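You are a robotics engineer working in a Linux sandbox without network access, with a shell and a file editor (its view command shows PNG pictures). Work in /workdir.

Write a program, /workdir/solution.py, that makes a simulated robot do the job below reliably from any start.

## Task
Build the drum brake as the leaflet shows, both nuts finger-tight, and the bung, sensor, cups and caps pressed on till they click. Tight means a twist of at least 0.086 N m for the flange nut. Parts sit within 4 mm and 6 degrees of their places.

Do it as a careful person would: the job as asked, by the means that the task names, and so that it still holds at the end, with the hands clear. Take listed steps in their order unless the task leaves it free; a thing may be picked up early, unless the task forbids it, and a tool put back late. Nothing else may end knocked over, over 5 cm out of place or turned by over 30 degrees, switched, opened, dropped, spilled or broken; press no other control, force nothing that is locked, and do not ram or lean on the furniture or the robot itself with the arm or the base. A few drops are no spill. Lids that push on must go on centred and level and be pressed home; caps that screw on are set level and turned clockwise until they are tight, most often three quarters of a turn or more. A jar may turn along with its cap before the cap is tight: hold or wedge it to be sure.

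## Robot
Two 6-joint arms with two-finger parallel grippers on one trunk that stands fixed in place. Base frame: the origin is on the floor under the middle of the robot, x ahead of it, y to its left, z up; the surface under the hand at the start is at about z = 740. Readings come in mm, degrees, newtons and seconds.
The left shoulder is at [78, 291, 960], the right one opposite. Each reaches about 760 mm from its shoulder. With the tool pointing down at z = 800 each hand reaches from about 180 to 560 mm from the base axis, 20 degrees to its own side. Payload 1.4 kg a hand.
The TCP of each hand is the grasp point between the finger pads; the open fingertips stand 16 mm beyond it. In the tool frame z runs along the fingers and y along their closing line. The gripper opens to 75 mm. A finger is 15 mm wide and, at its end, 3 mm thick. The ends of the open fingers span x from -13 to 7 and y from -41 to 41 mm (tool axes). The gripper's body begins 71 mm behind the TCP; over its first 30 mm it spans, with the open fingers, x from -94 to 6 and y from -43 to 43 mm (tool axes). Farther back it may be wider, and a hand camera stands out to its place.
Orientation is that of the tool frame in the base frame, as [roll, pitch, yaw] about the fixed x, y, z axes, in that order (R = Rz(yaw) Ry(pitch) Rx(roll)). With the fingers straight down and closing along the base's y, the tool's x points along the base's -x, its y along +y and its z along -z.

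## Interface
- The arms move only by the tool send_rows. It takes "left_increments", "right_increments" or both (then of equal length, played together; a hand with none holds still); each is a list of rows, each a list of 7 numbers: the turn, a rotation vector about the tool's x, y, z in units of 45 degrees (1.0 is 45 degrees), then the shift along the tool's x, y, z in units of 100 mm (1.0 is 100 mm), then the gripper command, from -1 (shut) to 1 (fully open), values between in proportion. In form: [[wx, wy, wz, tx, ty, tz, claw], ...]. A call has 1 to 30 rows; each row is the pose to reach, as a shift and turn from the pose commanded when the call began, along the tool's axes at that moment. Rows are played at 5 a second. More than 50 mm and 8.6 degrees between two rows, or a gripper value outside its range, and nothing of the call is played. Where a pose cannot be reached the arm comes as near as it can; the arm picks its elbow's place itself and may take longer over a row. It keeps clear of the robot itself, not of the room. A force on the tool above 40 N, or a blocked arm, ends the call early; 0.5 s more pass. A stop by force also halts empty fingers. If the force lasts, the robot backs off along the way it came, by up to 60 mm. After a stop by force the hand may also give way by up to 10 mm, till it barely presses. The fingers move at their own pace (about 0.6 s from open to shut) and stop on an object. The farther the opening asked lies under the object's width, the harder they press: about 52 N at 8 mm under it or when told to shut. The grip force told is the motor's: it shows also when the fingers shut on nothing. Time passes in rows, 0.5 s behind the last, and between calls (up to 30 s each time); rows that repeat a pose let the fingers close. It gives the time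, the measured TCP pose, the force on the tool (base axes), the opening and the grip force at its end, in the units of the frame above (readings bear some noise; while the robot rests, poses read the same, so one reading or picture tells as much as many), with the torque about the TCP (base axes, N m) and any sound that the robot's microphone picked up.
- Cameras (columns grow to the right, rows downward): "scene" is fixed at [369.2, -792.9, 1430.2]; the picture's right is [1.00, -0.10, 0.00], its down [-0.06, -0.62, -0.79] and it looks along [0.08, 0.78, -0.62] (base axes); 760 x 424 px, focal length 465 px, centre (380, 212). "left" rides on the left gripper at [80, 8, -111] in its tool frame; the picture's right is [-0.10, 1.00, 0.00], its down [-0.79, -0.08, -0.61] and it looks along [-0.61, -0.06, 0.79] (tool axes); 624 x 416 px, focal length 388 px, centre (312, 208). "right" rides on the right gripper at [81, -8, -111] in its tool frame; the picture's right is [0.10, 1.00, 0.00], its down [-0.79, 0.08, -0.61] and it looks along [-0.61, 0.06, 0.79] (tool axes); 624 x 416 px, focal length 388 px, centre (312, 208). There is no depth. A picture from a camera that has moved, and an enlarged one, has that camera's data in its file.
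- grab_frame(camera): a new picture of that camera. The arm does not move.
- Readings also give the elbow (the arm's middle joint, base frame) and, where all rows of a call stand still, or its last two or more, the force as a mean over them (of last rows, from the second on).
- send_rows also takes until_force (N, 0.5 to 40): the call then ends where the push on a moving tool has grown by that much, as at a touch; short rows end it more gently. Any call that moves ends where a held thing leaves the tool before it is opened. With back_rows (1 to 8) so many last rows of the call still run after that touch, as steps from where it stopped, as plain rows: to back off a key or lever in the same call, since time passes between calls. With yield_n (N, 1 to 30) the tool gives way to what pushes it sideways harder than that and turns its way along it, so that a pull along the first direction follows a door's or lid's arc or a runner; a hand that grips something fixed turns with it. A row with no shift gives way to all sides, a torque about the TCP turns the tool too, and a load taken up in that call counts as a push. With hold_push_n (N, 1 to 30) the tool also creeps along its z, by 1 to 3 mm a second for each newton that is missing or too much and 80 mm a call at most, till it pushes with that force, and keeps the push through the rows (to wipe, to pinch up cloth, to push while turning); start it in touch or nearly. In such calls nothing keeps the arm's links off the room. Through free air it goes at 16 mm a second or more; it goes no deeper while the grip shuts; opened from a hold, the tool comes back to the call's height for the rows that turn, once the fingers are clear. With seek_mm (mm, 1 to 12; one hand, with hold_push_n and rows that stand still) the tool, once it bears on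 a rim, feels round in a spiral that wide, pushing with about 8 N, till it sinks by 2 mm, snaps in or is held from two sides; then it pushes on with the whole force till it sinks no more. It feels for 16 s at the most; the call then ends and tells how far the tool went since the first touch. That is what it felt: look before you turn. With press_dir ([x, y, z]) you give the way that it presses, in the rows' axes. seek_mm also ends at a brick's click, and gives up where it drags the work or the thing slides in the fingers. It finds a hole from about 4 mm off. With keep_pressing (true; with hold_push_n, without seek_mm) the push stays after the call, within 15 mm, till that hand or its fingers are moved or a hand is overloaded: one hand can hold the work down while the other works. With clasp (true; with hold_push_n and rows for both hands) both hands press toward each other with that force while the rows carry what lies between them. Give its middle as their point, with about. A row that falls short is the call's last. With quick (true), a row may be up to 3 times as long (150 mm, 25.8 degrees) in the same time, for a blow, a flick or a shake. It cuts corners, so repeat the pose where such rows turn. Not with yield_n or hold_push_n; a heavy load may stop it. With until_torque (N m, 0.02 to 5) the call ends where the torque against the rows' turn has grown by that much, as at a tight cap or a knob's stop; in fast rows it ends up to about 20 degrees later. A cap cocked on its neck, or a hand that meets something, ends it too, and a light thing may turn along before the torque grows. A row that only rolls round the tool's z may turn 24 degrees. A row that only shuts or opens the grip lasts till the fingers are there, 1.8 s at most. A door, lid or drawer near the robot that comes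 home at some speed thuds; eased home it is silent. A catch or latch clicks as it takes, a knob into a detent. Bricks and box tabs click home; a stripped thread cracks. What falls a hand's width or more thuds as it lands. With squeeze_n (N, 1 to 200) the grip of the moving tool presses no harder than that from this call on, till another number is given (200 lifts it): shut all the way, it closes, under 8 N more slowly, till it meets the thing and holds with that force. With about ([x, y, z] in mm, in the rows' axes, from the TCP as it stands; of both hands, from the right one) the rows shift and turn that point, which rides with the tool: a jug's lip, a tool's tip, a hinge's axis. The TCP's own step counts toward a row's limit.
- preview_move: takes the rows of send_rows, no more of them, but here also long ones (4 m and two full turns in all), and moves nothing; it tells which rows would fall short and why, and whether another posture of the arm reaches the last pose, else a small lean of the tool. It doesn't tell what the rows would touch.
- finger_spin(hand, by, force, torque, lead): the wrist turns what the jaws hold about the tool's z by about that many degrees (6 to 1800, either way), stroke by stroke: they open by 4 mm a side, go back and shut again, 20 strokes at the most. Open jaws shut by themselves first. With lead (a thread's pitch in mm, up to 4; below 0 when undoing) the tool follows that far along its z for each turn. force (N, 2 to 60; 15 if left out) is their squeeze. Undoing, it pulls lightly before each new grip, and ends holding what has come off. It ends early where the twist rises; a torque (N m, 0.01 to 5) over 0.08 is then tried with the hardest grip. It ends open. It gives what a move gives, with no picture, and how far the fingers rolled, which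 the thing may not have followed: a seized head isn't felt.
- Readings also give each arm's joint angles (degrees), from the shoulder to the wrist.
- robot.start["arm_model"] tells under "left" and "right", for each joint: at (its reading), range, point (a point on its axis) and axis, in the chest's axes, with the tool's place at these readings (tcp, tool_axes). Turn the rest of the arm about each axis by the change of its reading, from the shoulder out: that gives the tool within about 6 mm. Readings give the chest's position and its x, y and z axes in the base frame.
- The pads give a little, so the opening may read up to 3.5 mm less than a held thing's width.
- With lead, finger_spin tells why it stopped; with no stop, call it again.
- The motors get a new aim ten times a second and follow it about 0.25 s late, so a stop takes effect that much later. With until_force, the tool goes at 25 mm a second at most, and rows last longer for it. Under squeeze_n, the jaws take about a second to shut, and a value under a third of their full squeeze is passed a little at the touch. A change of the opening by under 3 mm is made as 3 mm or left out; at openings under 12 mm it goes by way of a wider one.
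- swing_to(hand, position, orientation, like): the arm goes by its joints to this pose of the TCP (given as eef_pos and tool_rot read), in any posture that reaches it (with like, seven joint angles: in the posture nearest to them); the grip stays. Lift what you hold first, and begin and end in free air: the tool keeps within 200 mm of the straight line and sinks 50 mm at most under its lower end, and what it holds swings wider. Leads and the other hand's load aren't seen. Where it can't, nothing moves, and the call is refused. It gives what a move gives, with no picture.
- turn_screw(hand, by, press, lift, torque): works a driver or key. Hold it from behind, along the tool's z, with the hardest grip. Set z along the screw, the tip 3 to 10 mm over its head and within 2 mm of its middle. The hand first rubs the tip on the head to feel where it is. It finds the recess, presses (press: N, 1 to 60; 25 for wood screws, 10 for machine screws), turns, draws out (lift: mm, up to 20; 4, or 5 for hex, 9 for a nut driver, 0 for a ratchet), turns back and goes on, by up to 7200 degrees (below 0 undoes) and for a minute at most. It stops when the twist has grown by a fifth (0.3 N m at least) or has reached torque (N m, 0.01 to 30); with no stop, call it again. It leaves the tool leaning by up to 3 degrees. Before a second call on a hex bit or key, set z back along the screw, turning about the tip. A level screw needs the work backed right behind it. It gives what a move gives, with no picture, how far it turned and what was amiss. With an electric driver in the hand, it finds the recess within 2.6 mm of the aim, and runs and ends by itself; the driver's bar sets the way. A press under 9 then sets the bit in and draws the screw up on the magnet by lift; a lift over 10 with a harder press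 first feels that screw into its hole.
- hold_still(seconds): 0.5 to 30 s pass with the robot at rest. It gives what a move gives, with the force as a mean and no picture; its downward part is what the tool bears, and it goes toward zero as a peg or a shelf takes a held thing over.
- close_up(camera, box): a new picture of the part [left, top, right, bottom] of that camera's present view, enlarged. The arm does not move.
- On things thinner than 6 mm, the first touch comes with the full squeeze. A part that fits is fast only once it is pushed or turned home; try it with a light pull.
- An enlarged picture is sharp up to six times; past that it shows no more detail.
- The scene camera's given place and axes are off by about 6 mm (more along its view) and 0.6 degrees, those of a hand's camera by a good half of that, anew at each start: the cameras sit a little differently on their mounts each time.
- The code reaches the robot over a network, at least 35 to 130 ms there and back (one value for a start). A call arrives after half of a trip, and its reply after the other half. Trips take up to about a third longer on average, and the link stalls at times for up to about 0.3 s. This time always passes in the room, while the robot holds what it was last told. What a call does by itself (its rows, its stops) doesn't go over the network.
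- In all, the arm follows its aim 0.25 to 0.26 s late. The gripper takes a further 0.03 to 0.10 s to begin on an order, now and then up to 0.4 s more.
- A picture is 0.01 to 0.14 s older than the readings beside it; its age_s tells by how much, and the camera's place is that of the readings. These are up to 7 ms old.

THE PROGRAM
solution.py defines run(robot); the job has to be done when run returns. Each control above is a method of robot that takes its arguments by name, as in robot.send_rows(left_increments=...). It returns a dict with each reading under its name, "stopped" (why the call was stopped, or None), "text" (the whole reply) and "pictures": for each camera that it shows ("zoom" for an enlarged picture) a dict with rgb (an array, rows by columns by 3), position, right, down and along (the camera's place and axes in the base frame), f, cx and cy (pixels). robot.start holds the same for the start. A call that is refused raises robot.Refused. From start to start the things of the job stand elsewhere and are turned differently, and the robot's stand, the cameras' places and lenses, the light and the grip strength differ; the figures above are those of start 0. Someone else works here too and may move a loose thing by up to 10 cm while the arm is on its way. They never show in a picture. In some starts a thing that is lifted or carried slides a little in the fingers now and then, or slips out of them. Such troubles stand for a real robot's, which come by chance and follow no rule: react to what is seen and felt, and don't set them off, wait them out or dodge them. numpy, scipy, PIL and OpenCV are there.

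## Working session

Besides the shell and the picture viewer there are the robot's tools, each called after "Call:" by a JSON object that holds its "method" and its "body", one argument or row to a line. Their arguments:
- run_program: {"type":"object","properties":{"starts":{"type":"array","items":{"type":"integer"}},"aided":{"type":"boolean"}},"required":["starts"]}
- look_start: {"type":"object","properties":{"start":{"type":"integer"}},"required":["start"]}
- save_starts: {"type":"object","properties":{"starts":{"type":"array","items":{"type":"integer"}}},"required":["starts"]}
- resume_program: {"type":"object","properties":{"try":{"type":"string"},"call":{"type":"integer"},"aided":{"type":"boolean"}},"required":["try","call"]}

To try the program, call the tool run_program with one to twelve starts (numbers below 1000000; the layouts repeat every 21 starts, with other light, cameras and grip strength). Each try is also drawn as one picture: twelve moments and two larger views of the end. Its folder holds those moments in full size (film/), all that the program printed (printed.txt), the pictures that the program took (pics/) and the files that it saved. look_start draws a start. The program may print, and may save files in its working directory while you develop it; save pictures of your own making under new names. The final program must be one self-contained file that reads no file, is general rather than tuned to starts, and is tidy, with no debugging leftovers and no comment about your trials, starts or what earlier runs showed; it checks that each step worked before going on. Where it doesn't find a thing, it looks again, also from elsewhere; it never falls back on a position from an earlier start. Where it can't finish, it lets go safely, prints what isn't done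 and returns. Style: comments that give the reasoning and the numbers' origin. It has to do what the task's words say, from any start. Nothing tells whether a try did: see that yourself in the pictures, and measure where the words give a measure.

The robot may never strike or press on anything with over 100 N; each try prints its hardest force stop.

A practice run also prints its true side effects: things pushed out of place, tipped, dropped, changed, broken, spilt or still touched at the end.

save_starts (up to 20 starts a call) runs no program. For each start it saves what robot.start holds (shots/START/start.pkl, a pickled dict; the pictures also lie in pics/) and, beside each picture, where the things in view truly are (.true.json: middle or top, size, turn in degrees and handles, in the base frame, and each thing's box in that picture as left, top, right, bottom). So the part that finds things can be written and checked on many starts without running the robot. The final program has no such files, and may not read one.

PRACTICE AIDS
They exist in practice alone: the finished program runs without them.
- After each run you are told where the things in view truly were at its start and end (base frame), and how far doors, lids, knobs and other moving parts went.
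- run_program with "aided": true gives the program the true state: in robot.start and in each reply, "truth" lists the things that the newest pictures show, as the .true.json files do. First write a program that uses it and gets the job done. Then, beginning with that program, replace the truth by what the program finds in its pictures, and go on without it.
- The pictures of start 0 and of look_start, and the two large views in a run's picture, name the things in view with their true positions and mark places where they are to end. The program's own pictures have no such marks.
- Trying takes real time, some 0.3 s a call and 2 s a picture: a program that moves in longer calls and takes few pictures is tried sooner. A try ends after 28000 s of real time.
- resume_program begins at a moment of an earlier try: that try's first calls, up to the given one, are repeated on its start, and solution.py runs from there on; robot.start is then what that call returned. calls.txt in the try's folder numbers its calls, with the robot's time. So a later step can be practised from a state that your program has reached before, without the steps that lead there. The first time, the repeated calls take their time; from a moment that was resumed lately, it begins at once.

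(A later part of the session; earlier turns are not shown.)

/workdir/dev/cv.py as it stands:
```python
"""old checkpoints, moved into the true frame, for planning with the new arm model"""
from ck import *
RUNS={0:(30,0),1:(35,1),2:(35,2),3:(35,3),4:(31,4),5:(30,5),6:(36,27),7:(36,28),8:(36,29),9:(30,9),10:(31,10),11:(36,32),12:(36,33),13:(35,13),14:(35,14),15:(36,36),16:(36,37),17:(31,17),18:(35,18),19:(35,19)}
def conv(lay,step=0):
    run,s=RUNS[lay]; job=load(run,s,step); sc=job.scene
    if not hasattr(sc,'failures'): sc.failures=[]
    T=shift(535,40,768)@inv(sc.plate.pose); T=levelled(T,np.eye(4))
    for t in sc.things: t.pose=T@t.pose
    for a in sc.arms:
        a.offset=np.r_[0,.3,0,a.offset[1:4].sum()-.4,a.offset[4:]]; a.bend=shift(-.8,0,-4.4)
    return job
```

```bash
cd /workdir/dev; cat src/60_plan.py; cat ed.py; cat mk.sh; ls
```

```text
# ---------------------------------------------------------------- choosing a grasp

# The fingertips touch things 2 mm sooner than their pictures suggest.
FEELER = FINGER_RINGS + (FINGER_RINGS[..., 2:] > 0) * 2.0 * UP
FINGER_SIDE = np.r_[FEELER[:, 0], FEELER[::-1, 3]] * (1, 0, 1)
# The gripper's body and the camera on its bracket, as the scene camera shows them, with a little to spare.
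HAND_BOXES = [np.array([(x, y, z) for x in xs for y in (-half, half) for z in zs], float)
              for xs, half, zs in (((-98, 12), 69, (-94, -53)), ((-48, 102), 24, (-144, -106)), ((-85, 0), 45, (-240, -90)))]
SIGHT = unit(np.array([-80.0, 0, 127]))   # from the camera to the fingertips
DETOUR = 1.5                              # the cost of putting a thing down on its way
TOW = 40.0                                # how far a thing is drawn at a time


@lru_cache(maxsize=None)
def hand_pieces(shut, opened):
    """Convex hulls round the half of the hand at y > 0, while it opens from one width to another."""
    fingers = [np.concatenate([FEELER[some].reshape(-1, 3) + (0, width / 2, 0) for width in (shut, opened)])
               for some in (slice(3, 6), slice(2, 4), slice(0, 3))]
    return [(points, np.unique(ConvexHull(points).equations.round(6), axis=0)) for points in fingers + HAND_BOXES]


def clearance(tool, points, shut, opened):
    """The gap between the hand and the table or the points. Heights are known best, so 2 mm less of it will do there."""
    points = apply(inv(tool), points - 2 * UP)
    points[:, 1] = np.abs(points[:, 1])
    gap = 6.0
    for corners, planes in hand_pieces(shut, opened):
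        near = points[((points > corners.min(0) - gap) & (points < corners.max(0) + gap)).all(1)]
        lowest = apply(tool, np.r_[corners, corners * (1, -1, 1)])[:, 2].min()
        gap = min(gap, lowest - TABLE + 2, (near @ planes[:, :3].T + planes[:, 3]).max(1).min(initial=gap))
    return gap


@dataclass
class Grasp:
    grip: Grip
    tool: np.ndarray   # in the part's frame
    cost: float

    @property
    def opening(self):
        return min(max(self.grip.width + 8, 14), 75)   # under 12 mm, the fingers would go by way of a wider opening


@lru_cache(maxsize=None)
def grasps_of(kind, tipped, towed):
    """Each grip from both sides, with the tool tilted about the closing line: so the arm reaches much farther. A part
    that is tipped over may also be taken from its side or its underside."""
    grasps = []
    for grip in kind.tows if towed else kind.grips:
        ways = [(swing, 0) for swing in grip.swings]
        if tipped:
            ways = [(swing, 0) for swing in range(-180, 180, 15)] if len(ways) > 1 else [(0, tip) for tip in (0, 90, 180, 270)]
        for tilt in (*range(-44, 61, 4), 50, 54):   # at about 54, the camera meets the table
            tilted = turn(y=180 - tilt)
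            a = apply(tilted, FINGER_SIDE)
            b, height = np.roll(a, -1, 0), a[:, 2].min() + grip.sink
            cut = (a[:, 2] > height) != (b[:, 2] > height)
            ends = a[cut, 0] + (height - a[cut, 2]) / (b - a)[cut, 2] * (b - a)[cut, 0]
            middle = np.clip(ends.mean(), a[a[:, 2].argmin(), 0] - 5, a[a[:, 2].argmin(), 0] + 5)
            # A tilted finger may also stop short of the part's middle, to stay clear of what is behind it. For a tow it
            # reaches past the middle: if the part then slips away, it is towards the robot.
            shorts = (-3,) if towed else (0, 4) if tilt > 30 else (0,)
            for side, (swing, tip), short in product((0, 180) if kind.symmetry == 1 else (0,), ways, shorts):
                point = grip.point + (kind.middle[2] - grip.point[2]) * (1 - np.cos(np.radians(tip))) * UP
                tool = shift(*point) @ turn(z=grip.yaw + side) @ turn(swing, tip) @ shift(-middle - short, 0, -height) @ tilted
                grasps.append(Grasp(grip, tool, grip.cost + (tilt / 35) ** 2 + min(abs(swing) / 20, 1.5) ** 2 + short / 2))
    return grasps


@dataclass
class Plan:
    cost: float
    arm: Arm
    grasp: Grasp
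    start: np.ndarray
    goal: np.ndarray
    first: np.ndarray   # the turns of the part's frame that the grasp goes with, where it lies and where it is to go
    last: np.ndarray
    way_in: np.ndarray  # level steps that take the hand, and then the part, round the plate's rim
    way_out: np.ndarray
    openings: tuple = ()   # of the fingers, at both ends
    towed: bool = False


class Site:
    """One end of a part's way, with what is near it. A fine one needs a steep view and an arm that follows well."""

    def __init__(self, scene, thing, place, fine):
        self.place, self.kind, self.fine, self.failures = place, thing.kind, fine, scene.failures
        middle = apply(place, thing.kind.middle)
        points = np.concatenate([apply(other.place, other.kind.shape.cloud) for other in scene.things if other is not thing])
        self.points = points[norm(points[:, :2] - middle[:2]) < 150 + thing.kind.size]
        self.own = apply(place, thing.kind.shape.cloud)
        self.ways_in = self.ways_out = [np.zeros(3)]
        if self.own[:, 2].min() < RAILS - 3:
            self.ways_in = np.outer((0, 8, 16, 28, 45), unit((middle - scene.plate.pose[:3, 3]) * (1, 1, 0)))
            self.ways_out = [way for way in self.ways_in if norm((self.own + way - scene.plate.pose[:3, 3])[:, :2]).min() > 116]

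    def options(self, arm, grasp):
        """The turns under which the arm can take this grasp here, the easiest first: (strain, turn)."""
        found = []
        for turned in self.kind.turns():
            tool = self.place @ turned @ grasp.tool
            # A round part that lies on its side is taken with the closing line about level.
            if self.kind.symmetry or abs(self.place[2, 2]) > 0.9 or abs(tool[2, 1]) < 0.14:
                flat = max(np.degrees(np.arccos(-tool[2, :3] @ SIGHT)) - 45, 0) / 10
                failed = sum(norm(to_twist(inv(failure) @ tool) / (80, 80, 80, 20, 20, 20)) < 1 for failure in self.failures)
                strain = arm.strain(tool) + flat ** 2 if self.fine else arm.strain(tool, 9) / 2
                found.append((strain + 2 * failed, turned))
        return sorted((one for one in found if one[0] < np.inf), key=lambda one: one[0])

    def best(self, options, grasp, bound):
        """The cheapest of these options that leaves room for the hand: (cost, turn, way in, way out)."""
        def price(gap):
            return max(4.5 - gap, 0) ** 2 / 4 if gap > 1.5 else np.inf

        def easiest(tool, ways, shut, opened, past_it):
            best, there = (np.inf, None), clearance(tool, self.points, shut, opened)
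            for way in ways:
                if norm(way) / 40 + price(there) >= best[0]:
                    break
                steps = [shift(*way * share + lift * UP) @ tool for share, lift in ((0.5, 0), (1, 1), (1, 10), (1, 22), (1, 36))]
                gap = min(there, *(clearance(step, self.points, shut, opened) for step in steps))
                if past_it and way.any():
                    gap = min(gap, *(clearance(step, self.own, opened, opened + 0.1) for step in steps))
                best = min(best, (norm(way) / 40 + price(gap), way), key=lambda one: one[0])
            return best

        best, width, opening = (bound, None, None, None), grasp.grip.width, grasp.opening
        for strain, turned in options:
            tool = self.place @ turned @ grasp.tool
            if (strain < best[0] and strain + 2 * price(clearance(tool, self.points, width + 2, opening)) < best[0]
                    and clearance(tool, self.own, opening, opening + 0.1) > 1.5):
                cost_in, way_in = easiest(tool, self.ways_in, width + 2, opening, True)
                cost_out, way_out = (easiest(tool, self.ways_out, width, width + 2, False) if len(self.ways_in) > 1
                                     else (cost_in, way_in))
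                if strain + cost_in + cost_out < best[0]:
                    best = strain + cost_in + cost_out, turned, way_in, way_out
        return best

    def opening(self, grasp, turned, way):
        """The widest opening that there is room for: the soft arm strays by up to 6 mm on its way down and up."""
        tool, openings = self.place @ turned @ grasp.tool, [min(grasp.opening + more, 75) for more in (12, 8, 4, 0)]
        steps = [tool] + [shift(*way + lift * UP) @ tool for lift in (1, 10, 22, 36)]
        gaps = [min(clearance(step, self.points, grasp.grip.width + 2, opening) for step in steps) for opening in openings]
        return next(opening for opening, gap in zip(openings, gaps) if gap > min(gaps[-1], 5) - 0.3)


def plan_move(scene, thing, first, last, fine, bound=np.inf, towed=False):
    """The best plan to take a thing from one place to another with one grasp; None if there is none under the bound."""
    sites, tries = [Site(scene, thing, first, False), Site(scene, thing, last, fine)], []
    for arm in scene.arms:
        for grasp in grasps_of(thing.kind, lean(first) > 20, towed):
            puts = grasp.cost < bound and sites[1].options(arm, grasp)
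            picks = puts and grasp.cost + puts[0][0] < bound and sites[0].options(arm, grasp)
            if picks:
                tries.append((grasp.cost + picks[0][0] + puts[0][0], arm, grasp, picks, puts))
    best = None
    for least, arm, grasp, picks, puts in sorted(tries, key=lambda one: one[0]):
        if least >= bound:
            break
        put = sites[1].best(puts, grasp, bound - grasp.cost - picks[0][0])
        pick = put if put[1] is None else sites[0].best(picks, grasp, bound - grasp.cost - put[0])
        if pick[1] is not None:
            bound = grasp.cost + pick[0] + put[0]
            best = Plan(bound, arm, grasp, first, last, pick[1], put[1], pick[2], pick[3])
    if best:
        best.openings = sites[0].opening(best.grasp, best.first, best.way_in), sites[1].opening(best.grasp, best.last, 0)
    return best


def free_places(scene, thing, tip=0):
    """Poses for a thing on the table in front of the plate, where both arms get at it: the roomiest for each heading."""
    kind = thing.kind
    others = KDTree(np.concatenate([apply(other.place, other.kind.shape.cloud[::5])[:, :2]
                                    for other in scene.things if other is not thing]))
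    for yaw in range(0, 360, 45) if tip else (0, 45, -45, 90, -90) if kind.size > 20 else (0,):
        places = []
        for x, y in product(range(320, 441, 20), range(-160, 221, 20)):
            place = shift(x, y) @ turn(z=yaw) @ shift(*-apply(turn(y=tip), kind.middle)[:2]) @ kind.rest(TABLE, y=tip)
            own = apply(place, kind.shape.corners)[:, :2]
            room = others.query(np.r_[own, [(x, y)]])[0].min()
            if room > 15 and own[:, 0].min() > NEAR_EDGE + 30:
                places.append((min(room, 45) - abs(y) / 10 - abs(x - 370) / 10, place))
        if places:
            yield max(places, key=lambda one: one[0])[1]


def plan_step(scene, thing, seat):
    """The plan for a thing's next move: to its seat, or to a place from which it gets there much better."""
    # How far the cylinder has rolled on the plate hardly shows, but the table sets it straight.
    best = None if thing.kind is CYLINDER and scene.on_plate(thing.middle) else plan_move(scene, thing, thing.pose, seat, True)
    bound = best.cost if best else np.inf
    # The cover is too flat, and the strut too uneven, to be taken well from the bare table.
    for place in free_places(scene, thing) if bound > DETOUR + 1 and not (best and thing.kind in (COVER, STRUT)) else ():
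        second = plan_move(scene, thing, place, seat, True, bound - DETOUR)
        first = second and plan_move(scene, thing, thing.pose, place, False, 4 * (bound - DETOUR - second.cost))
        if first:
            best, bound = first, DETOUR + second.cost + first.cost / 4
            best.cost = bound
    return best


def plan_retreat(scene, thing, plan):
    """The plan to put a held thing down again: where it came from, unless that was on the plate."""
    ways = [(place, turned) for place in (free_places(scene, thing) if scene.on_plate(apply(plan.start, thing.kind.middle)) else ())
            for _, turned in Site(scene, thing, place, False).options(plan.arm, plan.grasp)]
    goal, last = ways[0] if ways else (shift(*plan.way_out) @ plan.start, plan.first)
    return replace(plan, goal=goal, last=last, openings=(plan.grasp.opening,) * 2)


def plan_way_out(scene, thing):
    """A move for a thing that can't be brought nearer to its seat as it is: a tow into reach, a turn onto its side, from
    where it can be stood up, or else a move of a neighbour out of the hand's way. Tells the plan and what it moves."""
    def cheapest(thing, first, places, towed=False):
        return min(filter(None, (plan_move(scene, thing, first, place, False, towed=towed) for place in places)),
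                   key=lambda plan: plan.cost, default=None)

    inward = min(((axis - thing.middle) * (1, 1, 0) for axis in AXES.values()), key=norm)
    plan = norm(inward) > 620 and cheapest(thing, thing.pose, [shift(*TOW * unit(inward)) @ thing.pose], True)
    if plan:
        return replace(plan, way_out=TOW * unit(inward), towed=True), thing
    if lean(thing.pose) > 20:
        routes = [(cheapest(thing, thing.pose, [place]), cheapest(thing, place, free_places(scene, thing)))
                  for place in free_places(scene, thing, 90)]
        routes = [route for route in routes if all(route)]
        if routes:
            return min(routes, key=lambda route: route[0].cost + route[1].cost)[0], thing
    for other in sorted(scene.things, key=lambda other: norm(other.middle - thing.middle) - other.kind.size):
        near = norm(other.middle - thing.middle) < other.kind.size + thing.kind.size + 60
        plan = near and other is not thing and other.kind.seats and not other.seat and cheapest(other, other.pose, free_places(scene, other))
        if plan:
            return plan, other
    return None, thing
def sub(f,a,b,n=1):
    s=open(f).read(); assert s.count(a)>=1,(f,a)
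    assert n!=1 or s.count(a)==1,(f,a,s.count(a))
    open(f,'w').write(s.replace(a,b))
def span(f,a,b,new):
    s=open(f).read(); i=s.index(a); j=s.index(b,i) if b else len(s); open(f,'w').write(s[:i]+new+s[j:])
G,K,V,A,S,P,J=['/workdir/dev/src/'+x+'.py' for x in('10_geo','20_parts','30_vision','40_arm','50_scene','60_plan','70_job')]
#!/bin/bash
# mk.sh LAST [RESUME_FILE]
cd /workdir/dev; echo "LAST=$1; RESUME='$2'" > opt.py; python3 build.py rec.py opt.py dv.py $3; python3 -m pyflakes ../solution.py 2>/dev/null | head
ba0.py
build.py
c6.py
chk.py
ck.py
cv.py
d1.py
d2.py
d3.py
d4.py
d5.py
d6.py
d7.py
d8.py
d9.py
ds.py
dv.py
e1.py
e2.py
e3.py
e4.py
e5.py
e6.py
ed.py
em.py
em2.py
em3.py
f1.py
f2.py
fitdev.py
fnd.py
fp.py
g1.py
g2.py
geo.py
gr.py
j1.py
j2.py
j3.py
j4.py
j5.py
k1.py
k2.py
k3.py
k4.py
k5.py
l1.py
lg.py
m_fix.py
m_shoe.py
m_shoe2.py
m_small.py
m_spr.py
m_tray.py
mk.sh
opt.py
ov.py
p1.py
p2.py
p3.py
p4.py
p5.py
p6.py
p7.py
p8.py
plt.py
pm.py
pq.py
pq2.py
q1.py
q2.py
q3.py
q4.py
q5.py
rec.py
replay.py
rj.py
rk.py
rm.py
rp.py
rr.py
s1.py
sol.py
src
src_bak30
src_bak32
src_bak35
src_bak36
src_bak41
st.py
st2.py
st3.py
sv.py
sw.py
t.py
t1.py
t2.py
t3.py
t4.py
t5.py
t6.py
u.py
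w1.py
w2.py
w3.py
w4.py
x1.py
x2.py
x3.py
xlib.py
z1.py
```

```bash
cd /workdir/dev; cat src/30_vision.py
```

```text
# ---------------------------------------------------------------- seeing a shape in a picture

class Picture:
    """One picture, for things given in its camera's frame. White is the table's colour as this camera shows it."""

    def __init__(self, data, white):
        self.rgb, self.white = np.asarray(data["rgb"]), white
        self.focal, self.centre = data["f"], np.array([data["cx"], data["cy"]]) - 0.5
        self.size = np.array(self.rgb.shape[1::-1])
        self.layers = {}

    def project(self, points):
        return points[..., :2] / np.maximum(points[..., 2:], 1.0) * self.focal + self.centre

    def rays(self, pixels):
        return np.insert((np.asarray(pixels, float) - self.centre) / self.focal, 2, 1.0, -1)

    def holds(self, pixels, margin=0):
        return ((pixels > margin) & (pixels < self.size - 1 - margin)).all(-1)

    def layer(self, key, make):
        if key not in self.layers:
            self.layers[key] = make()
        return self.layers[key]

    def smooth(self, blur):
        return self.layer(("smooth", blur), lambda: cv2.GaussianBlur(self.rgb.astype(np.float32), (0, 0), blur))

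    def slopes(self, blur):
        """The colours' relative change across the blur's width, to the right and downwards."""
        return self.layer(("slopes", blur), lambda: [
            cv2.Sobel(np.log(self.smooth(blur) + 25), -1, *way, scale=blur / 4) for way in ((1, 0), (0, 1))])

    def likeness(self, paint):
        """How much each pixel looks like a paint, from 0 to 1. Shadows change the brightness far more than the hue."""
        def make():
            wanted = np.log(np.add(COLOURS[paint], 8) / np.add(COLOURS["table"], 8))
            miss = self.layer("log", lambda: np.log((self.smooth(0.7) + 8) / (self.white + 8))) - wanted
            bright = miss.mean(2)
            hue = norm(miss - bright[..., None]) / TOLERANCES.get(paint, 0.025 + 0.27 * norm(wanted - wanted.mean()))
            return np.exp(-0.5 * (hue ** 2 + (bright / (2 if paint == "metal" else 0.45)) ** 2)).astype(np.float32)
        return self.layer(paint, make)

    def covered(self, shape):
        """The pixels that a shape covers."""
        mask = np.zeros(self.rgb.shape[:2], np.uint8)
        for triangle in np.clip(self.project(shape.triangles), -9000, 9000).round().astype(np.int32):
            cv2.fillConvexPoly(mask, triangle, 1)
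        return mask


def sample(layer, pixels):
    """A layer's values at rows of pixels."""
    return cv2.remap(layer, pixels.astype(np.float32), None, cv2.INTER_LINEAR, borderMode=cv2.BORDER_REPLICATE)


def first_hit(picture, solid, pixels, ground):
    """Depth and paint of the nearest face behind each pixel; the ground's paint where there is none."""
    tri = solid.triangles
    keep = ((np.cross(tri[:, 1] - tri[:, 0], tri[:, 2] - tri[:, 0]) * tri[:, 0]).sum(1) < -1e-6) & (tri[..., 2].min(1) > 5)
    tri, paints = tri[keep], solid.paints[keep]
    corner = picture.project(tri)
    low, high = corner.min(1), corner.max(1)
    # Pair each triangle with the pixels in its range of columns, then weed the pairs out.
    order = np.argsort(pixels[:, 0])
    first, last = (np.searchsorted(pixels[order, 0], side[:, 0]) for side in (low, high))
    face = np.repeat(np.arange(len(tri)), last - first)
    point = order[np.arange(len(face)) + np.repeat(last - np.cumsum(last - first), last - first)]
    keep = (pixels[point, 1] >= low[face, 1]) & (pixels[point, 1] <= high[face, 1])
    face, point = face[keep], point[keep]
    away = corner[face] - pixels[point, None]
    b, c = np.roll(away, -1, 1), np.roll(away, -2, 1)
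    share = b[..., 0] * c[..., 1] - b[..., 1] * c[..., 0]
    share /= share.sum(1, keepdims=True) - 1e-12
    keep = (share > -1e-6).all(1)
    face, point = face[keep], point[keep]
    found = 1 / (share[keep] / tri[face, :, 2]).sum(1)
    order = np.argsort(-found)
    depth, paint = np.full(len(pixels), 1e6), np.full(len(pixels), PAINTS.index(ground))
    depth[point[order]], paint[point[order]] = found[order], paints[face[order]]
    return depth, paint


class Edges:
    """Points along the edges of a shape that a picture should show, with the colour step expected across each."""

    def __init__(self, picture, shape, pose, others=None, most=500, ground="table"):
        seen = shape.at(pose)
        facing = (seen.normals * seen.lines[:, :1]).sum(-1)
        ends = picture.project(seen.lines)
        length = norm(ends[:, 1] - ends[:, 0])
        length *= (facing[:, 0] * facing[:, 1] <= 0) & (seen.lines[..., 2].min(1) > 20) & picture.holds(ends, -100).any(1)
        total = np.cumsum(length)
        self.gap = max(2.0, total[-1] / most)
        marks = np.arange(self.gap / 2, total[-1], self.gap)
        line = np.searchsorted(total, marks)
        along = seen.lines[line, 1] - seen.lines[line, 0]
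        points = seen.lines[line, 1] - ((total[line] - marks) / length[line])[:, None] * along
        pixels = picture.project(points)
        normals = unit(ends[line, 1] - ends[line, 0])[:, ::-1] * (1, -1)
        depth, paint = (a.reshape(3, -1) for a in first_hit(
            picture, seen if others is None else seen + others,
            np.concatenate([pixels - 1.2 * normals, pixels + 1.2 * normals, pixels]), ground))
        keep = picture.holds(pixels, 3) & (depth[2] > points[:, 2] - 0.4)
        if shape.paints[0] != PAINTS.index("finger"):
            keep &= (paint[:2] != PAINTS.index("finger")).all(0)
        self.picture, self.pixels, self.normals = picture, pixels[keep], normals[keep]
        self.points, self.tangents = apply(inv(pose), points[keep]), unit(along[keep]) @ pose[:3, :3]
        self.paints = paint[:2, keep].T
        # The colours that tell are its own and the ground's.
        own = np.isin(self.paints, shape.paints) & (np.abs(depth[:2] - points[:, 2]) < 4).T[keep]
        self.telling = own | (self.paints == PAINTS.index(ground))
        colours = np.log(PALETTE[self.paints] + 20)
        step = colours[:, 1] - colours[:, 0]
        self.steps = unit(step) * ((norm(step) > 0.6) & (self.paints != PAINTS.index("metal")).all(1))[:, None]

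    def __len__(self):
        return len(self.points)

    def search(self, reach, blur):
        """The best few edge crossings within reach of each point: their offsets (pixels) and strengths (0 to 1)."""
        strides = np.arange(-int(reach / blur) - 2, int(reach / blur) + 3) * blur
        grid = self.pixels[:, None] + strides[:, None] * self.normals[:, None]
        along = self.normals[:, None, ::-1] * (1.5 * blur, -1.5 * blur)
        colour = sum(sample(self.picture.smooth(blur), grid + k * along) for k in (-1, 0, 1)) / 3
        slope = (colour[:, 2:] - colour[:, :-2]) / (colour[:, 1:-1] + 25)
        score = np.where(self.steps.any(1)[:, None], (slope * self.steps[:, None]).sum(-1), norm(slope))
        before, here, after = score[:, :-2], score[:, 1:-1], score[:, 2:]
        offset = strides[2:-2] + blur * np.clip((before - after) / (2 * (before - 2 * here + after) - 1e-9), -0.5, 0.5)
        # Grain gives slopes of about 0.02, the weakest true edges 0.05, most of them 0.2 and more.
        strength = np.where((here > before) & (here >= after) & (here > 0.02), here ** 2 / (here ** 2 + 0.1 ** 2), 0)
        best = np.argsort(-strength, 1)[:, :5]
        self.offset, self.strength = (np.take_along_axis(a, best, 1) for a in (offset, strength))

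    def slope(self, pose):
        """How the points move across their edges, in pixels, with a twist of the pose."""
        points = apply(pose, self.points)
        pull = np.c_[self.normals, -(self.normals * points[:, :2]).sum(1) / points[:, 2]] * self.picture.focal / points[:, 2:]
        pull = pull @ pose[:3, :3]
        return np.c_[pull, np.cross(self.points, pull) * np.pi / 180]

    def match(self, pose, sigma):
        """How far each point lies from its likely crossing at this pose, and how sure that is."""
        moved = ((self.picture.project(apply(pose, self.points)) - self.pixels) * self.normals).sum(1)
        miss = self.offset - moved[:, None]
        weight = self.strength * np.exp(-0.5 * (miss / sigma) ** 2)
        total = weight.sum(1)
        return (weight * miss).sum(1) / (total + 1e-9), total / (total + 0.15)

    def alignment(self):
        """From -1 to 1, how well the picture's slopes run across the edges, however faint they are."""
        right, down = (sample(layer, self.pixels[None])[0] for layer in self.picture.slopes(1.0))
        x, y = self.normals.T[..., None]
        across, along = norm(right * x + down * y) ** 2, norm(right * y - down * x) ** 2
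        return ((across - along) / (across + along + 0.03 ** 2)).mean()

    def agreement(self, picture, poses, blur, count, hidden=None):
        """For each of many poses, how well so many of the points meet the edges and colours that they should."""
        chosen = np.linspace(0, len(self), min(count, len(self)), endpoint=False).astype(int)
        turned = poses[:, :3, :3].transpose(0, 2, 1).astype(np.float32)
        points = self.points[chosen].astype(np.float32) @ turned + poses[:, None, :3, 3].astype(np.float32)
        pixels = picture.project(points)
        ways = unit(picture.project(points + self.tangents[chosen].astype(np.float32) @ turned) - pixels)
        right, down = (sample(layer, pixels) for layer in picture.slopes(blur))
        across, along = right * ways[..., 1:] - down * ways[..., :1], right * ways[..., :1] + down * ways[..., 1:]
        steps = self.steps[chosen]
        score = np.where(steps.any(1), (across * steps).sum(-1), norm(across)) - 0.7 * norm(along)
        score = np.maximum(score / (np.abs(score) + 0.12), -0.2)
        for side, sign in enumerate((-2.0, 2.0)):
            paints, telling = self.paints[chosen, side], self.telling[chosen, side]
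            for paint in set(paints[telling]):
                some = telling & (paints == paint)
                beside = pixels[:, some] + ways[:, some, ::-1] * (sign, -sign)
                score[:, some] += 0.5 * (sample(picture.likeness(PAINTS[paint]), beside) - 0.5)
        seen = picture.holds(pixels, 2)
        if hidden is not None:
            seen &= sample(hidden, pixels) == 0
        return (score * seen).sum(1) / np.maximum(seen.sum(1), 0.8 * len(chosen))


@dataclass
class Fit:
    pose: np.ndarray
    information: np.ndarray   # about a twist of the pose, from this picture alone
    quality: float            # the share of the edges that were found
    length: float             # of the edges in view, in pixels


# Fixed draws from a normal distribution, to try out the poses that an estimate leaves open.
DRAWS = np.random.default_rng(0).standard_normal((1500, 6))


def fit_shape(picture, shape, pose, cov, others=None, ground="table"):
    """Fits a shape's edges to a picture, starting from a pose with a covariance. None if it is out of sight."""
    prior, stiffness = pose, np.linalg.inv(cov)
    edges = Edges(picture, shape, pose, others, ground=ground)
    if len(edges) < 12:
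        return None
    slope = edges.slope(pose)
    doubt = np.sqrt((slope @ cov * slope).sum(1).mean())
    # Where neighbouring edges could be mistaken for each other, first try many poses, in ever finer rounds.
    best, root, scale = np.zeros((1, 6)), np.linalg.cholesky(cov), 1.4
    while doubt * scale > 2:
        tries = best[np.arange(len(DRAWS)) % len(best)] + scale * DRAWS
        blur = float(np.clip(np.round(doubt * scale / 6), 1, 4))
        score = edges.agreement(picture, prior @ from_twists(tries @ root.T), blur, 70) - 0.004 * (tries ** 2).sum(1)
        best, scale = tries[np.argsort(-score)[:6]], scale / 3
        pose = prior @ from_twist(root @ best[0])
    for reach in (5, 3):
        if reach == 3 or pose is not prior:
            edges = Edges(picture, shape, pose, others, ground=ground)
        if len(edges) < 12:
            return None
        edges.search(1.5 * reach, 1.0)
        for sigma in np.geomspace(reach / 2, 0.9, 5):
            (miss, weight), slope = edges.match(pose, sigma), edges.slope(pose)
            # Points that lie closer than 16 pixels share their errors.
            weight = weight * min(edges.gap / 16, 1) / sigma ** 2
            information = slope.T @ (slope * weight[:, None])
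            pose = pose @ from_twist(np.linalg.solve(
                information + stiffness, slope.T @ (weight * miss) - stiffness @ to_twist(inv(prior) @ pose)))
    return Fit(pose, information, edges.match(pose, 1.0)[1].mean(), len(edges) * edges.gap)


@lru_cache(maxsize=None)
def outline_from(kind, way, ground):
    """A kind's edges as they show from a direction in its own frame."""
    along = -unit(np.array(way, float))
    right = unit(np.cross(along, (0.6, 0.8, 0.01)))
    pose = shift(z=400)
    pose[:3, :3] = right, np.cross(along, right), along
    blank = Picture(dict(rgb=np.zeros((416, 624, 0)), f=600.0, cx=312, cy=208), None)
    return Edges(blank, kind.shape, pose, None, 200, ground)


def propose(picture, camera, kind, rest, ground, wanted, hidden, most, spot=None):
    """The likeliest poses of a part that rests like so on some level, with a spot of it over the wanted pixels."""
    spot = apply(rest, (0, 0, kind.shape.corners[:, 2].mean()) if spot is None else spot)
    size = norm((apply(rest, kind.shape.corners) - spot)[:, :2]).max()
    pixel = (camera[2, 3] - spot[2]) / picture.focal
    # The steps shift its edges by no more than the blur's width.
    blur = 3 if kind is DISH else 2 if size > 20 else 1
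    stride = blur + 1
    period = 360 if lean(rest) % 180 > 1 else 360 / kind.symmetry if kind.symmetry else 1
    yaws = np.linspace(0, period, int(np.ceil(np.radians(period) * size / pixel / (2 * stride))), endpoint=False)
    # Only the places where its colour shows best are tried.
    colour = picture.likeness(kind.paint) * (1 - picture.likeness("table")) * (hidden == 0)
    colour = cv2.blur(colour, (int(14 / pixel) | 1,) * 2) * wanted
    if kind.paint == "metal" and ground == "table":   # next to no colour at all, so the open table around it has to tell
        around = cv2.blur(np.maximum(picture.likeness("table"), hidden * 0.6), (int(50 / pixel) | 1,) * 2)
        colour *= around > 0.35
    colour = colour[::stride, ::stride]
    pixels = np.argwhere(colour > 0.03)[np.argsort(-colour[colour > 0.03])][:120000 // len(yaws), ::-1] * stride
    rays = picture.rays(pixels) @ camera[:3, :3].T
    places = camera[:3, 3] + rays * (spot[2] - camera[2, 3]) / rays[:, 2:]
    if not len(places):
        return []
    turned = np.array([turn(z=yaw) @ shift(*-spot[:2]) @ rest for yaw in yaws])
    place, yaw = np.divmod(np.arange(len(places) * len(yaws)), len(yaws))
    # A few points weed out most poses; the rest get more.
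    for count, share in ((10, 0.05), (60, 1.0)):
        poses = turned[yaw]
        poses[:, :2, 3] += places[place, :2]
        ways = np.round(2.5 * unit(((camera[:3, 3] - poses[:, :3, 3])[:, None] @ poses[:, :3, :3])[:, 0])).astype(int)
        keys, score = ways @ (100, 10, 1), np.zeros(len(poses))
        for key in np.unique(keys):
            group = np.flatnonzero(keys == key)
            edges = outline_from(kind, tuple(ways[group[0]]), ground)
            for some in np.array_split(group, len(group) * count // 50000 + 1):
                score[some] = edges.agreement(picture, inv(camera) @ poses[some], blur, count, hidden)
        best = np.argsort(-score)[:int(len(score) * share) + 300]
        place, yaw, poses, score = place[best], yaw[best], poses[best], score[best]
    found = []
    while len(score) and len(found) < most and score[0] > 0.15:
        found.append(poses[0].copy())
        apart = norm(places[place, :2] - places[place[0], :2]) > min(size, 15)
        place, poses, score = place[apart], poses[apart], score[apart]
    return found
```

```bash
cd /workdir/dev; cp -r src src_bak44; cat dv.py; cat g2.py; grep -h -o "heard[^,]*" ../runs/044_start40/calls.txt | sort | uniq -c | head; grep -n -i "pop" ../runs/044_start40/log.txt | head
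```

```text
# ---- dev tail: logging, overlays, checkpoints
import os as _os, io as _io, sys as _sys
np.set_printoptions(suppress=True,precision=1,linewidth=220,floatmode='fixed')
_log=open('log.txt','w')
def L(*a): print(*a,file=_log,flush=True)
_KINDS={k.name:k for k in STEPS+[TRAY,PLATE,DISH]}
class _P(_pk.Pickler):
    def persistent_id(s,o):
        if isinstance(o,Kind): return 'K'+o.name
        if isinstance(o,Rec): return 'R'
        if isinstance(o,type) and globals().get(o.__name__) is o and o.__module__==__name__: return 'C'+o.__name__
class _U(_pk.Unpickler):
    def persistent_load(s,i): return _G['robot'] if i=='R' else globals()[i[1:]] if i[0]=='C' else _KINDS[i[1:]]
_G={}
def ckpt(job,step):
    for a in job.scene.arms: a.lens.layers={}
    with open('ck_%03d.pkl'%_G['robot'].n,'wb') as f: _P(f).dump((job,step))
    L('#### ckpt call',_G['robot'].n,'step',step,'t',_G['robot'].t,'cpu %.0f'%_time.process_time(),'rss',_rss())
def _rss():
    import resource; return resource.getrusage(0).ru_maxrss//1000
def _wrap(cls,name,after=None,before=None):
    f=getattr(cls,name)
    def g(s,*a,**k):
        b=before(s,*a,**k) if before else None
        r=f(s,*a,**k)
        if after: after(s,r,b,*a,**k)
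        return r
    setattr(cls,name,g)
def _meas(s,q,b,arm,pic,thing,*a,**k):
    d=to_twist(inv(b[0])@inv(arm.camera)@thing.place); d[:3]=thing.place[:3,:3]@d[:3]
    L('    see',thing.kind.name[:10],'q%.2f'%q,*(('moved',d) if np.abs(d).max()>.7 else ()))
    if not hasattr(pic,'img'): pic.img=(255*(pic.rgb/255.)**.7).astype(np.uint8); pic.num=_G['robot'].n
    if q:
        for x,y in np.round(Edges(pic,thing.kind.shape,inv(arm.camera)@thing.place,b[1],350).pixels).astype(int): pic.img[y,x]=(0,255,255) if thing.kind is PLATE else (255,0,255)
    cv2.imwrite('o_%04d.jpg'%pic.num,pic.img[...,::-1],[1,92])
_wrap(Scene,'measure',_meas,lambda s,arm,pic,thing,*a,**k:(inv(arm.camera)@thing.place,s.around(arm,thing.middle,thing.kind.size,thing)))
def _sent(s,r,b,aim,**k):
    t=_G['robot'].last['text']
    extra=[l for l in t.split('\n') if not l.startswith(('left_','right_','left joints','right joints','chest','time_s','truth','stop')) and l.strip()]
    k={x:y for x,y in k.items() if x!='press_dir' and 'incre' not in x}
    _G['last']='f%s w%.1f'%(s.force,s.width)+(' STOP '+str(r)[:110] if r else '')+(' '+str(k) if k else '')+(' TEXT '+' | '.join(extra)[:400] if extra else '')
    if not _G.get('in'): L(_G['robot'].n,' send',s.side[0],s.tool[:3,3],'r%.0f tw%.2f'%(s.joints[5],s.twist),_G['last'])
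_wrap(Arm,'act',_sent)
def _in(s,*a,**k): _G['in']=1; return s.tool
def _went(name):
    def after(s,r,b,goal,*a,**k):
        _G['in']=0; L(_G['robot'].n,'',name,s.side[0],'by',goal[:3,3]-b[:3,3],'miss',s.tool[:3,3]-goal[:3,3],'%.1f'%norm(to_twist(inv(goal)@s.tool)[3:]),_G['last'])
    return after
for _n in ('glide','travel','wriggle'): _wrap(Arm,_n,_went(_n),_in)
def _looked(s,r,b,arm,things,*a,**k):
    j=_G.get('job'); t=things[-1]
    if j and _G.get('seat') and t.kind is _G['seat'][0] and s.plate in things:
        p=inv(j.seat_of(*_G['seat']))@t.place
        p=min((p@x for x in t.kind.turns(1)),key=lambda p:abs(heading(p))); L('      OFF',to_twist(p))
_wrap(Scene,'look',_looked)
_pm=plan_step
def plan_step(scene,thing,last):
    p=_pm(scene,thing,last); first=thing.pose
    L('plan',thing.kind.name,first[:3,3],'%.0f %.0f'%(heading(first),lean(first)),'NONE' if not p else '%s cost %.1f lean %.0f w%.0f in %.0f out %.0f'%(p.arm.side,p.cost,180-lean(p.grasp.tool),p.grasp.grip.width,norm(p.way_in),norm(p.way_out)),'' if not p else (stance_of(p.arm.side,first@p.first@p.grasp.tool)[3:],stance_of(p.arm.side,p.goal@p.last@p.grasp.tool)[3:]),p and p.openings,'RELAY %s'%p.goal[:2,3] if p and p.goal is not last else '')
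    return p
_print=print
def print(*a,**k):
    if 'file' not in k: L('PRINT',_G['robot'].n,*a)
    _print(*a,**k)
def _took(s,t,b,one): L('FOUND',t.kind.name,t.middle,'%.0f %.0f'%(heading(t.pose),lean(t.pose)),'score %.2f'%one.score,'rough'*int(one.rough))
_wrap(Finder,'take',_took)
_wrap(Finder,'confirm',lambda s,r,b,t,m:L('CONFIRM',t.kind.name,r,t.middle,'%.0f %.0f'%(heading(t.pose),lean(t.pose))))
_wrap(Finder,'look_for',lambda s,r,b,k:L('LOOKED for',k.name,r,'calls',_G['robot'].n-b[0],'cpu %.0f'%(_time.process_time()-b[1])),lambda s,k:(_G['robot'].n,_time.process_time()))
_wrap(Job,'push_home',lambda s,r,b,t:L('PUSH_HOME',r))
_ALL=[(k,s) for k in STEPS for s in k.seats]
class _Done(BaseException): pass
def _fitting(job,kind,seat):
    i=_ALL.index((kind,seat)); ckpt(job,i); _G['job']=job; _G['seat']=kind,seat; _G['step']=i
    if i>=LAST: raise _Done
    L('=====',i,kind.name)
def _fitted(job,ok,b,kind,seat):
    L('=====',ok,[to_twist(inv(job.scene.plate.pose@shift(*x.seat))@x.pose) for x in job.scene.things if x.seat==seat and x.kind is kind])
_wrap(Job,'fit',_fitted,_fitting)
_run=run
def run(robot):
    global Job
    robot=_G['robot']=Rec(robot)
    if RESUME:
        job,first=_U(open(RESUME,'rb')).load(); robot.n=int(RESUME.split('_')[-1][:-4])
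        Finder.find_plate=Finder.survey=lambda s:None
        Job.__new__=lambda *a:job; Job.__init__=lambda *a:None
    try: _run(robot)
    except _Done: pass
    except Exception:
        import traceback; L(traceback.format_exc()); print(traceback.format_exc()[-700:])
    L('#### end call',robot.n,'t',robot.t,'cpu %.0f'%_time.process_time(),'rss',_rss())
import glob,re,sys,numpy as np
from sol import STEPS
ALL=[k for k in STEPS for s in k.seats]
D={}
for r in sys.argv[1:]:
  for f in sorted(glob.glob('/workdir/runs/%03d_start*/log.txt'%int(r))):
    step=-1; last=None; w=False
    for l in open(f):
        m=re.match(r'===== (\d+) (.*)',l)
        if m: step=int(m[1]); last=None; first=True
        if ' wriggle ' in l: w=True
        m=re.match(r'\s*OFF \[(.*)\]',l)
        if m and step>=0:
            a=np.array(m[1].split(),float); t=ALL[step].travel-(1.5 if step==3 else 0)
            if w and last is not None and last[2]>t-1 and first:
                D.setdefault(step,[]).append((a[2]>t-2,*a[:3])); first=False
            last=a; w=False
for s in sorted(D):
    a=np.array(D[s]); c=a[:,0]>0
    print(s,ALL[s].name[:8].ljust(8),'n',len(a),'caught',c.sum(),' '.join('%.1f,%.1f'%tuple(x[1:3]) for x in a[c])[:170])
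1077:780  travel l by [ 48.9 307.2 -25.2] miss [-25.0   7.4  16.1] 3.2 f[ 0.7 -0.4  0.8] w4.6 TEXT heard: pop
```

```bash
cd /workdir/dev; cat ck.py; cat p8.py; cat replay.py; cat rec.py; cat lg.py
```

```text
"""loads a checkpoint with the current sol.py"""
import sys,glob,pickle,sol
from rp import *
sys.modules['solution']=sol
_K={k.name:k for k in STEPS+[TRAY,PLATE,DISH]}
class U(pickle.Unpickler):
    def persistent_load(s,i): return None if i=='R' else getattr(sol,i[1:]) if i[0]=='C' else _K[i[1:]]
def cks(run,start): return sorted(glob.glob('/workdir/runs/%03d_start%d/ck_*.pkl'%(run,start)),key=lambda f:int(f.split('_')[-1][:-4]))
def load(run,start,step):
    for f in cks(run,start):
        job,s=U(open(f,'rb')).load()
        if s==step: return job
ALL=[(k,s) for k in STEPS for s in k.seats]
from cv import *
job=conv(7); sc=job.scene; P=sc.plate.pose
for off in map(float,sys.argv[1:]):
    job=conv(7); sc=job.scene
    for a in sc.arms: a.offset[3]=off; a.offset[4:]=0
    line='%.0f'%off
    for k,seat in ALL:
        t=[t for t in sc.things if t.kind is k and not t.seat][0]
        goal=P@shift(*seat)@shift(z=k.drop)
        site=Site(sc,t,goal,True); best=(np.inf,None,None)
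        for arm in sc.arms:
            for g in sorted(grasps_of(k,False,False),key=lambda g:g.cost):
                if g.cost>=best[0]: break
                o=site.options(arm,g)
                if o:
                    b=site.best(o,g,best[0]-g.cost)
                    if b[1] is not None: best=(b[0]+g.cost,arm,g,b[1])
        line+=' |'+k.name.split()[-1 if 'spring ' in k.name or 'cap' in k.name else 0][:3]
        line+=' %s%d c%.0f[%d]'%(best[1].side[0],round(180-lean(best[2].tool)),best[0],best[1].excess(best[1].stance_for(shift(z=k.travel)@goal@best[3]@best[2].tool))) if best[1] else ' NONE'
        t.pose=P@shift(*seat); t.seat=seat
    sp=[strokes_for(sc.arms,P@shift(*s)) for s in NUT.seats]
    print(line,'NUT',*['%s%d/%d'%(a.side[0],t,s) for a,t,s in sp],flush=True)
"""replay.py RUN START: re-executes a run's own solution on its recorded replies; saves every measure to /tmp/meas_RUN_START.pkl"""
import sys,os,glob,pickle,types,tempfile,numpy as np
from rp import records,dec
run,start=int(sys.argv[1]),int(sys.argv[2]); R=records(run,start); d=glob.glob('/workdir/runs/%03d_start%d'%(run,start))[0]
os.chdir(tempfile.mkdtemp())
class Done(BaseException): pass
class Rb:
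    start=dec(R[0][2]); i=0
    class Refused(Exception): pass
    def __getattr__(s,name):
        def call(**k):
            s.i+=1
            if s.i>=len(R): raise Done
            assert R[s.i][0]==name,(s.i,name,R[s.i][0]); return dec(R[s.i][2])
        return call
m=types.ModuleType('solution'); sys.modules['solution']=m
exec(compile(open(d+'/solution.py').read(),'s','exec'),m.__dict__)
out=[]; rb=Rb(); f=m.Scene.measure
def g(s,arm,pic,thing,*a,**k):
    before=m.inv(arm.camera)@thing.place; slope=thing.slope()-m.carry(m.inv(thing.place)@arm.tool)@arm.slope(); cov=slope@s.belief.cov@slope.T
    q=f(s,arm,pic,thing,*a,**k)
    out.append(dict(n=m._G['robot'].n,i=rb.i,kind=thing.kind.name,before=before,cov=cov,pose=m.inv(arm.camera)@thing.place,camera=arm.camera,white=arm.white,mount=arm.mount,width=arm.width,q=q,held=bool(thing.holder),side=arm.side,reading=arm.reading,force=arm.force,bend=arm.bend,
       others=[(t.kind.name,m.inv(arm.camera)@t.place) for t in s.things if t is not thing]))
    return q
m.Scene.measure=g
try: m.run(rb)
except Done: pass
pickle.dump(out,open('/tmp/meas_%d_%d.pkl'%(run,start),'wb')); print(len(out),'measures')
import pickle as _pk, time as _time
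class Rec:
    """dev only: records every reply"""
    def __init__(s,robot):
        s.robot=robot; s.start=robot.start; s.Refused=robot.Refused; s.n=0; s.t=0; s.f=open('rec.pkl','wb'); s.put('start',{},robot.start)
    def put(s,name,kw,r):
        r=dict(r)
        if r.get('pictures'): r['pictures']={k:dict(p,rgb=cv2.imencode('.png',p['rgb'])[1].tobytes()) for k,p in r['pictures'].items()}
        _pk.dump((name,kw,r),s.f); s.f.flush()
    def __getattr__(s,name):
        def call(**kw):
            r=getattr(s.robot,name)(**kw); s.n+=1; s.last=r; s.t=r.get("time_s",s.t); s.put(name,kw,r); return r
        return call
"""lg.py RUN START [from_step [to_step]] [-v]: condensed log"""
import sys,glob,re
v='-v' in sys.argv; a=[x for x in sys.argv[1:] if x!='-v']
d=glob.glob('/workdir/runs/%03d_start%s'%(int(a[0]),a[1]))[0]
lo=int(a[2]) if len(a)>2 else -1; hi=int(a[3]) if len(a)>3 else (lo if len(a)>2 else 99); step=-1
for l in open(d+'/log.txt'):
    m=re.match(r'===== (\d+) ',l)
    if m: step=int(m[1])
    if not lo<=step<=hi: continue
    l=re.sub(r' +',' ',l.rstrip()).replace('[ ','[')
    l=re.sub(r'STOP stopped in (row \d+) \(\w+ hand\): (the force on the tool|the) ',r'STOP \1 ',l); l=re.sub(r'; the commanded pose.*?(?= \{|$)','',l)
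    if v or re.search(r'=====|plan|PRINT|FOUND|CONFIRM|LOOKED|PUSH|DROP|TEXT|STOP|Error|OFF|wriggle',l): print(l[:260 if 'TEXT' in l else 170])
```

```bash
cd /workdir/dev; python3 g2.py 41 44; python3 lg.py 44 40 18 19 | head -60; cat cv.py
```

```text
0 sensor   n 16 caught 3 -2.2,-0.2 -1.9,-1.1 -2.0,-1.7
1 bung     n 15 caught 14 1.3,1.1 1.8,0.3 0.6,-0.1 -0.3,3.1 0.3,-0.2 -0.1,1.7 -0.4,2.8 0.4,-0.3 0.6,-0.2 0.3,-0.1 0.5,-0.4 -0.2,0.1 0.8,-0.4 3.3,0.0
2 anchor b n 15 caught 2 -0.4,1.6 1.3,1.9
3 wheel cy n 15 caught 13 2.7,0.1 3.5,0.2 2.4,-2.1 2.6,0.2 3.1,-0.2 3.1,0.4 -0.8,-2.3 2.6,-0.1 4.4,-0.6 2.2,-0.2 2.6,0.4 0.5,-0.2 1.9,0.5
4 leading  n 14 caught 7 -0.8,1.5 1.1,1.2 -0.8,1.7 -0.9,1.6 0.4,2.0 0.2,1.9 2.5,0.1
5 trailing n 14 caught 6 2.0,0.0 1.9,-1.1 3.5,-1.2 3.0,-1.0 1.5,-1.0 1.4,-1.2
6 cover pl n 14 caught 4 1.9,-0.4 2.6,-0.8 -1.1,1.2 1.1,1.1
7 flange n n 14 caught 3 -3.4,0.8 -0.7,0.5 -0.5,-0.8
8 flange n n 14 caught 1 -0.7,-0.2
9 hold-dow n 14 caught 0 
10 hold-dow n 14 caught 0 
11 spring c n 14 caught 0 
12 spring c n 14 caught 3 0.6,-0.9 -0.9,-1.6 0.1,1.4
13 pawl     n 13 caught 5 1.3,-1.3 1.5,-1.2 2.0,-2.5 1.5,0.7 2.1,-1.3
14 handbrak n 13 caught 8 3.5,2.0 4.0,-1.9 1.7,3.5 2.1,-0.9 2.8,1.2 1.7,1.4 2.8,-1.0 0.7,2.0
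15 strut    n 13 caught 2 2.8,-1.6 3.8,-1.8
16 red spri n 13 caught 2 4.5,0.0 1.2,-2.8
17 blue spr n 13 caught 2 4.1,0.5 2.5,-1.3
18 pivot ca n 13 caught 5 0.4,-0.9 0.6,-0.4 0.9,-1.0 0.5,-1.9 -1.5,-0.0
19 pivot ca n 12 caught 4 1.8,-1.1 1.2,-0.4 3.9,-1.4 0.2,-0.5
===== 18 pivot cap
plan pivot cap [359.2 -213.1 740.0] -0 0 left cost 6.1 lean 28 w14 in 0 out 0 (array([28.0, -0.1, -0.3]), array([17.0, 22.4, 51.3])) (34, 22)
plan pivot cap [433.0 -30.7 740.0] 0 0 left cost 7.3 lean 0 w14 in 0 out 8 (array([-0.0, -0.0, -103.3]), array([-0.0, -0.0, -0.0])) (34, 34) RELAY [360.0 0.0]
 OFF [4.8 0.5 34.3 0.2 -0.2 0.0]
 OFF [0.1 -4.0 9.2 -1.4 -0.0 0.5]
961 wriggle l by [-0.1 4.0 -7.0] miss [0.5 -0.7 3.9] 0.3 f[1.6 -1.2 6.8] w12.8
 OFF [0.5 -1.9 8.0 -1.6 -0.5 0.4]
 OFF [0.3 0.3 15.6 -1.6 -0.1 -0.4]
966 wriggle l by [-0.5 0.4 -13.3] miss [1.4 -0.0 -0.1] 0.3 f[1.3 -1.1 0.5] w12.8
 OFF [0.9 0.4 2.0 -1.4 -0.2 -0.3]
968 send l [581.5 95.6 810.1] r51 tw-0.03 f[2.4 -1.7 9.5] w12.8 TEXT heard: snap
 OFF [4.5 2.6 6.1 -18.8 18.0 2.9]
 OFF [2.7 1.3 -1.5 -0.1 -0.1 0.2]
===== True [array([3.3, 0.9, -1.5, -0.1, -0.1, 6.2])]
===== 19 pivot cap
plan pivot cap [433.0 -30.7 740.0] 0 0 left cost 8.8 lean 0 w14 in 0 out 8 (array([-0.0, -0.0, -103.3]), array([-0.0, -0.0, -0.0])) (34, 34) RELAY [360.0 0.0]
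PRINT 978 pivot cap: it isn't where it was seen
FOUND pivot cap [432.9 -30.9 745.0] -0 0 score 0.38
 OFF [-150.4 -6.6 -51.7 0.2 -0.1 -0.0]
 OFF [-150.0 -6.9 -51.5 0.2 -0.1 -0.4]
CONFIRM pivot cap True [433.0 -30.9 745.1] -1 0
LOOKED for pivot cap True calls 6 cpu 1
plan pivot cap [433.0 -30.9 740.1] -1 0 left cost 8.8 lean 0 w14 in 0 out 8 (array([0.0, 0.0, -103.9]), array([-0.0, -0.0, -0.0])) (34, 34) RELAY [360.0 0.0]
PRINT 988 pivot cap: it isn't where it was seen
FOUND pivot cap [503.9 509.1 745.0] 0 0 score 0.39
 OFF [-80.6 533.2 -49.9 0.2 -0.1 0.2]
 OFF [-81.8 535.0 -49.9 0.2 -0.1 -0.0]
CONFIRM pivot cap False [502.6 510.8 745.0] -0 0
FOUND pivot cap [615.3 94.0 774.7] 15 138 score 0.36 rough
 OFF [37.0 121.2 -10.4 132.4 19.5 -83.5]
 OFF [36.9 121.2 -10.5 132.3 19.6 -83.5]
CONFIRM pivot cap False [616.3 94.5 778.4] 6 113
LOOKED for pivot cap False calls 137 cpu 97
===== False []
PRINT 1125 Stopped: the pivot cap couldn't be fitted.
PRINT 1126 Not fitted: pivot cap.
"""old checkpoints, moved into the true frame, for planning with the new arm model"""
from ck import *
RUNS={0:(30,0),1:(35,1),2:(35,2),3:(35,3),4:(31,4),5:(30,5),6:(36,27),7:(36,28),8:(36,29),9:(30,9),10:(31,10),11:(36,32),12:(36,33),13:(35,13),14:(35,14),15:(36,36),16:(36,37),17:(31,17),18:(35,18),19:(35,19)}
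def conv(lay,step=0):
    run,s=RUNS[lay]; job=load(run,s,step); sc=job.scene
    if not hasattr(sc,'failures'): sc.failures=[]
    T=shift(535,40,768)@inv(sc.plate.pose); T=levelled(T,np.eye(4))
    for t in sc.things: t.pose=T@t.pose
    for a in sc.arms:
        a.offset=np.r_[0,.3,0,a.offset[1:4].sum()-.4,a.offset[4:]]; a.bend=shift(-.8,0,-4.4)
    return job
```

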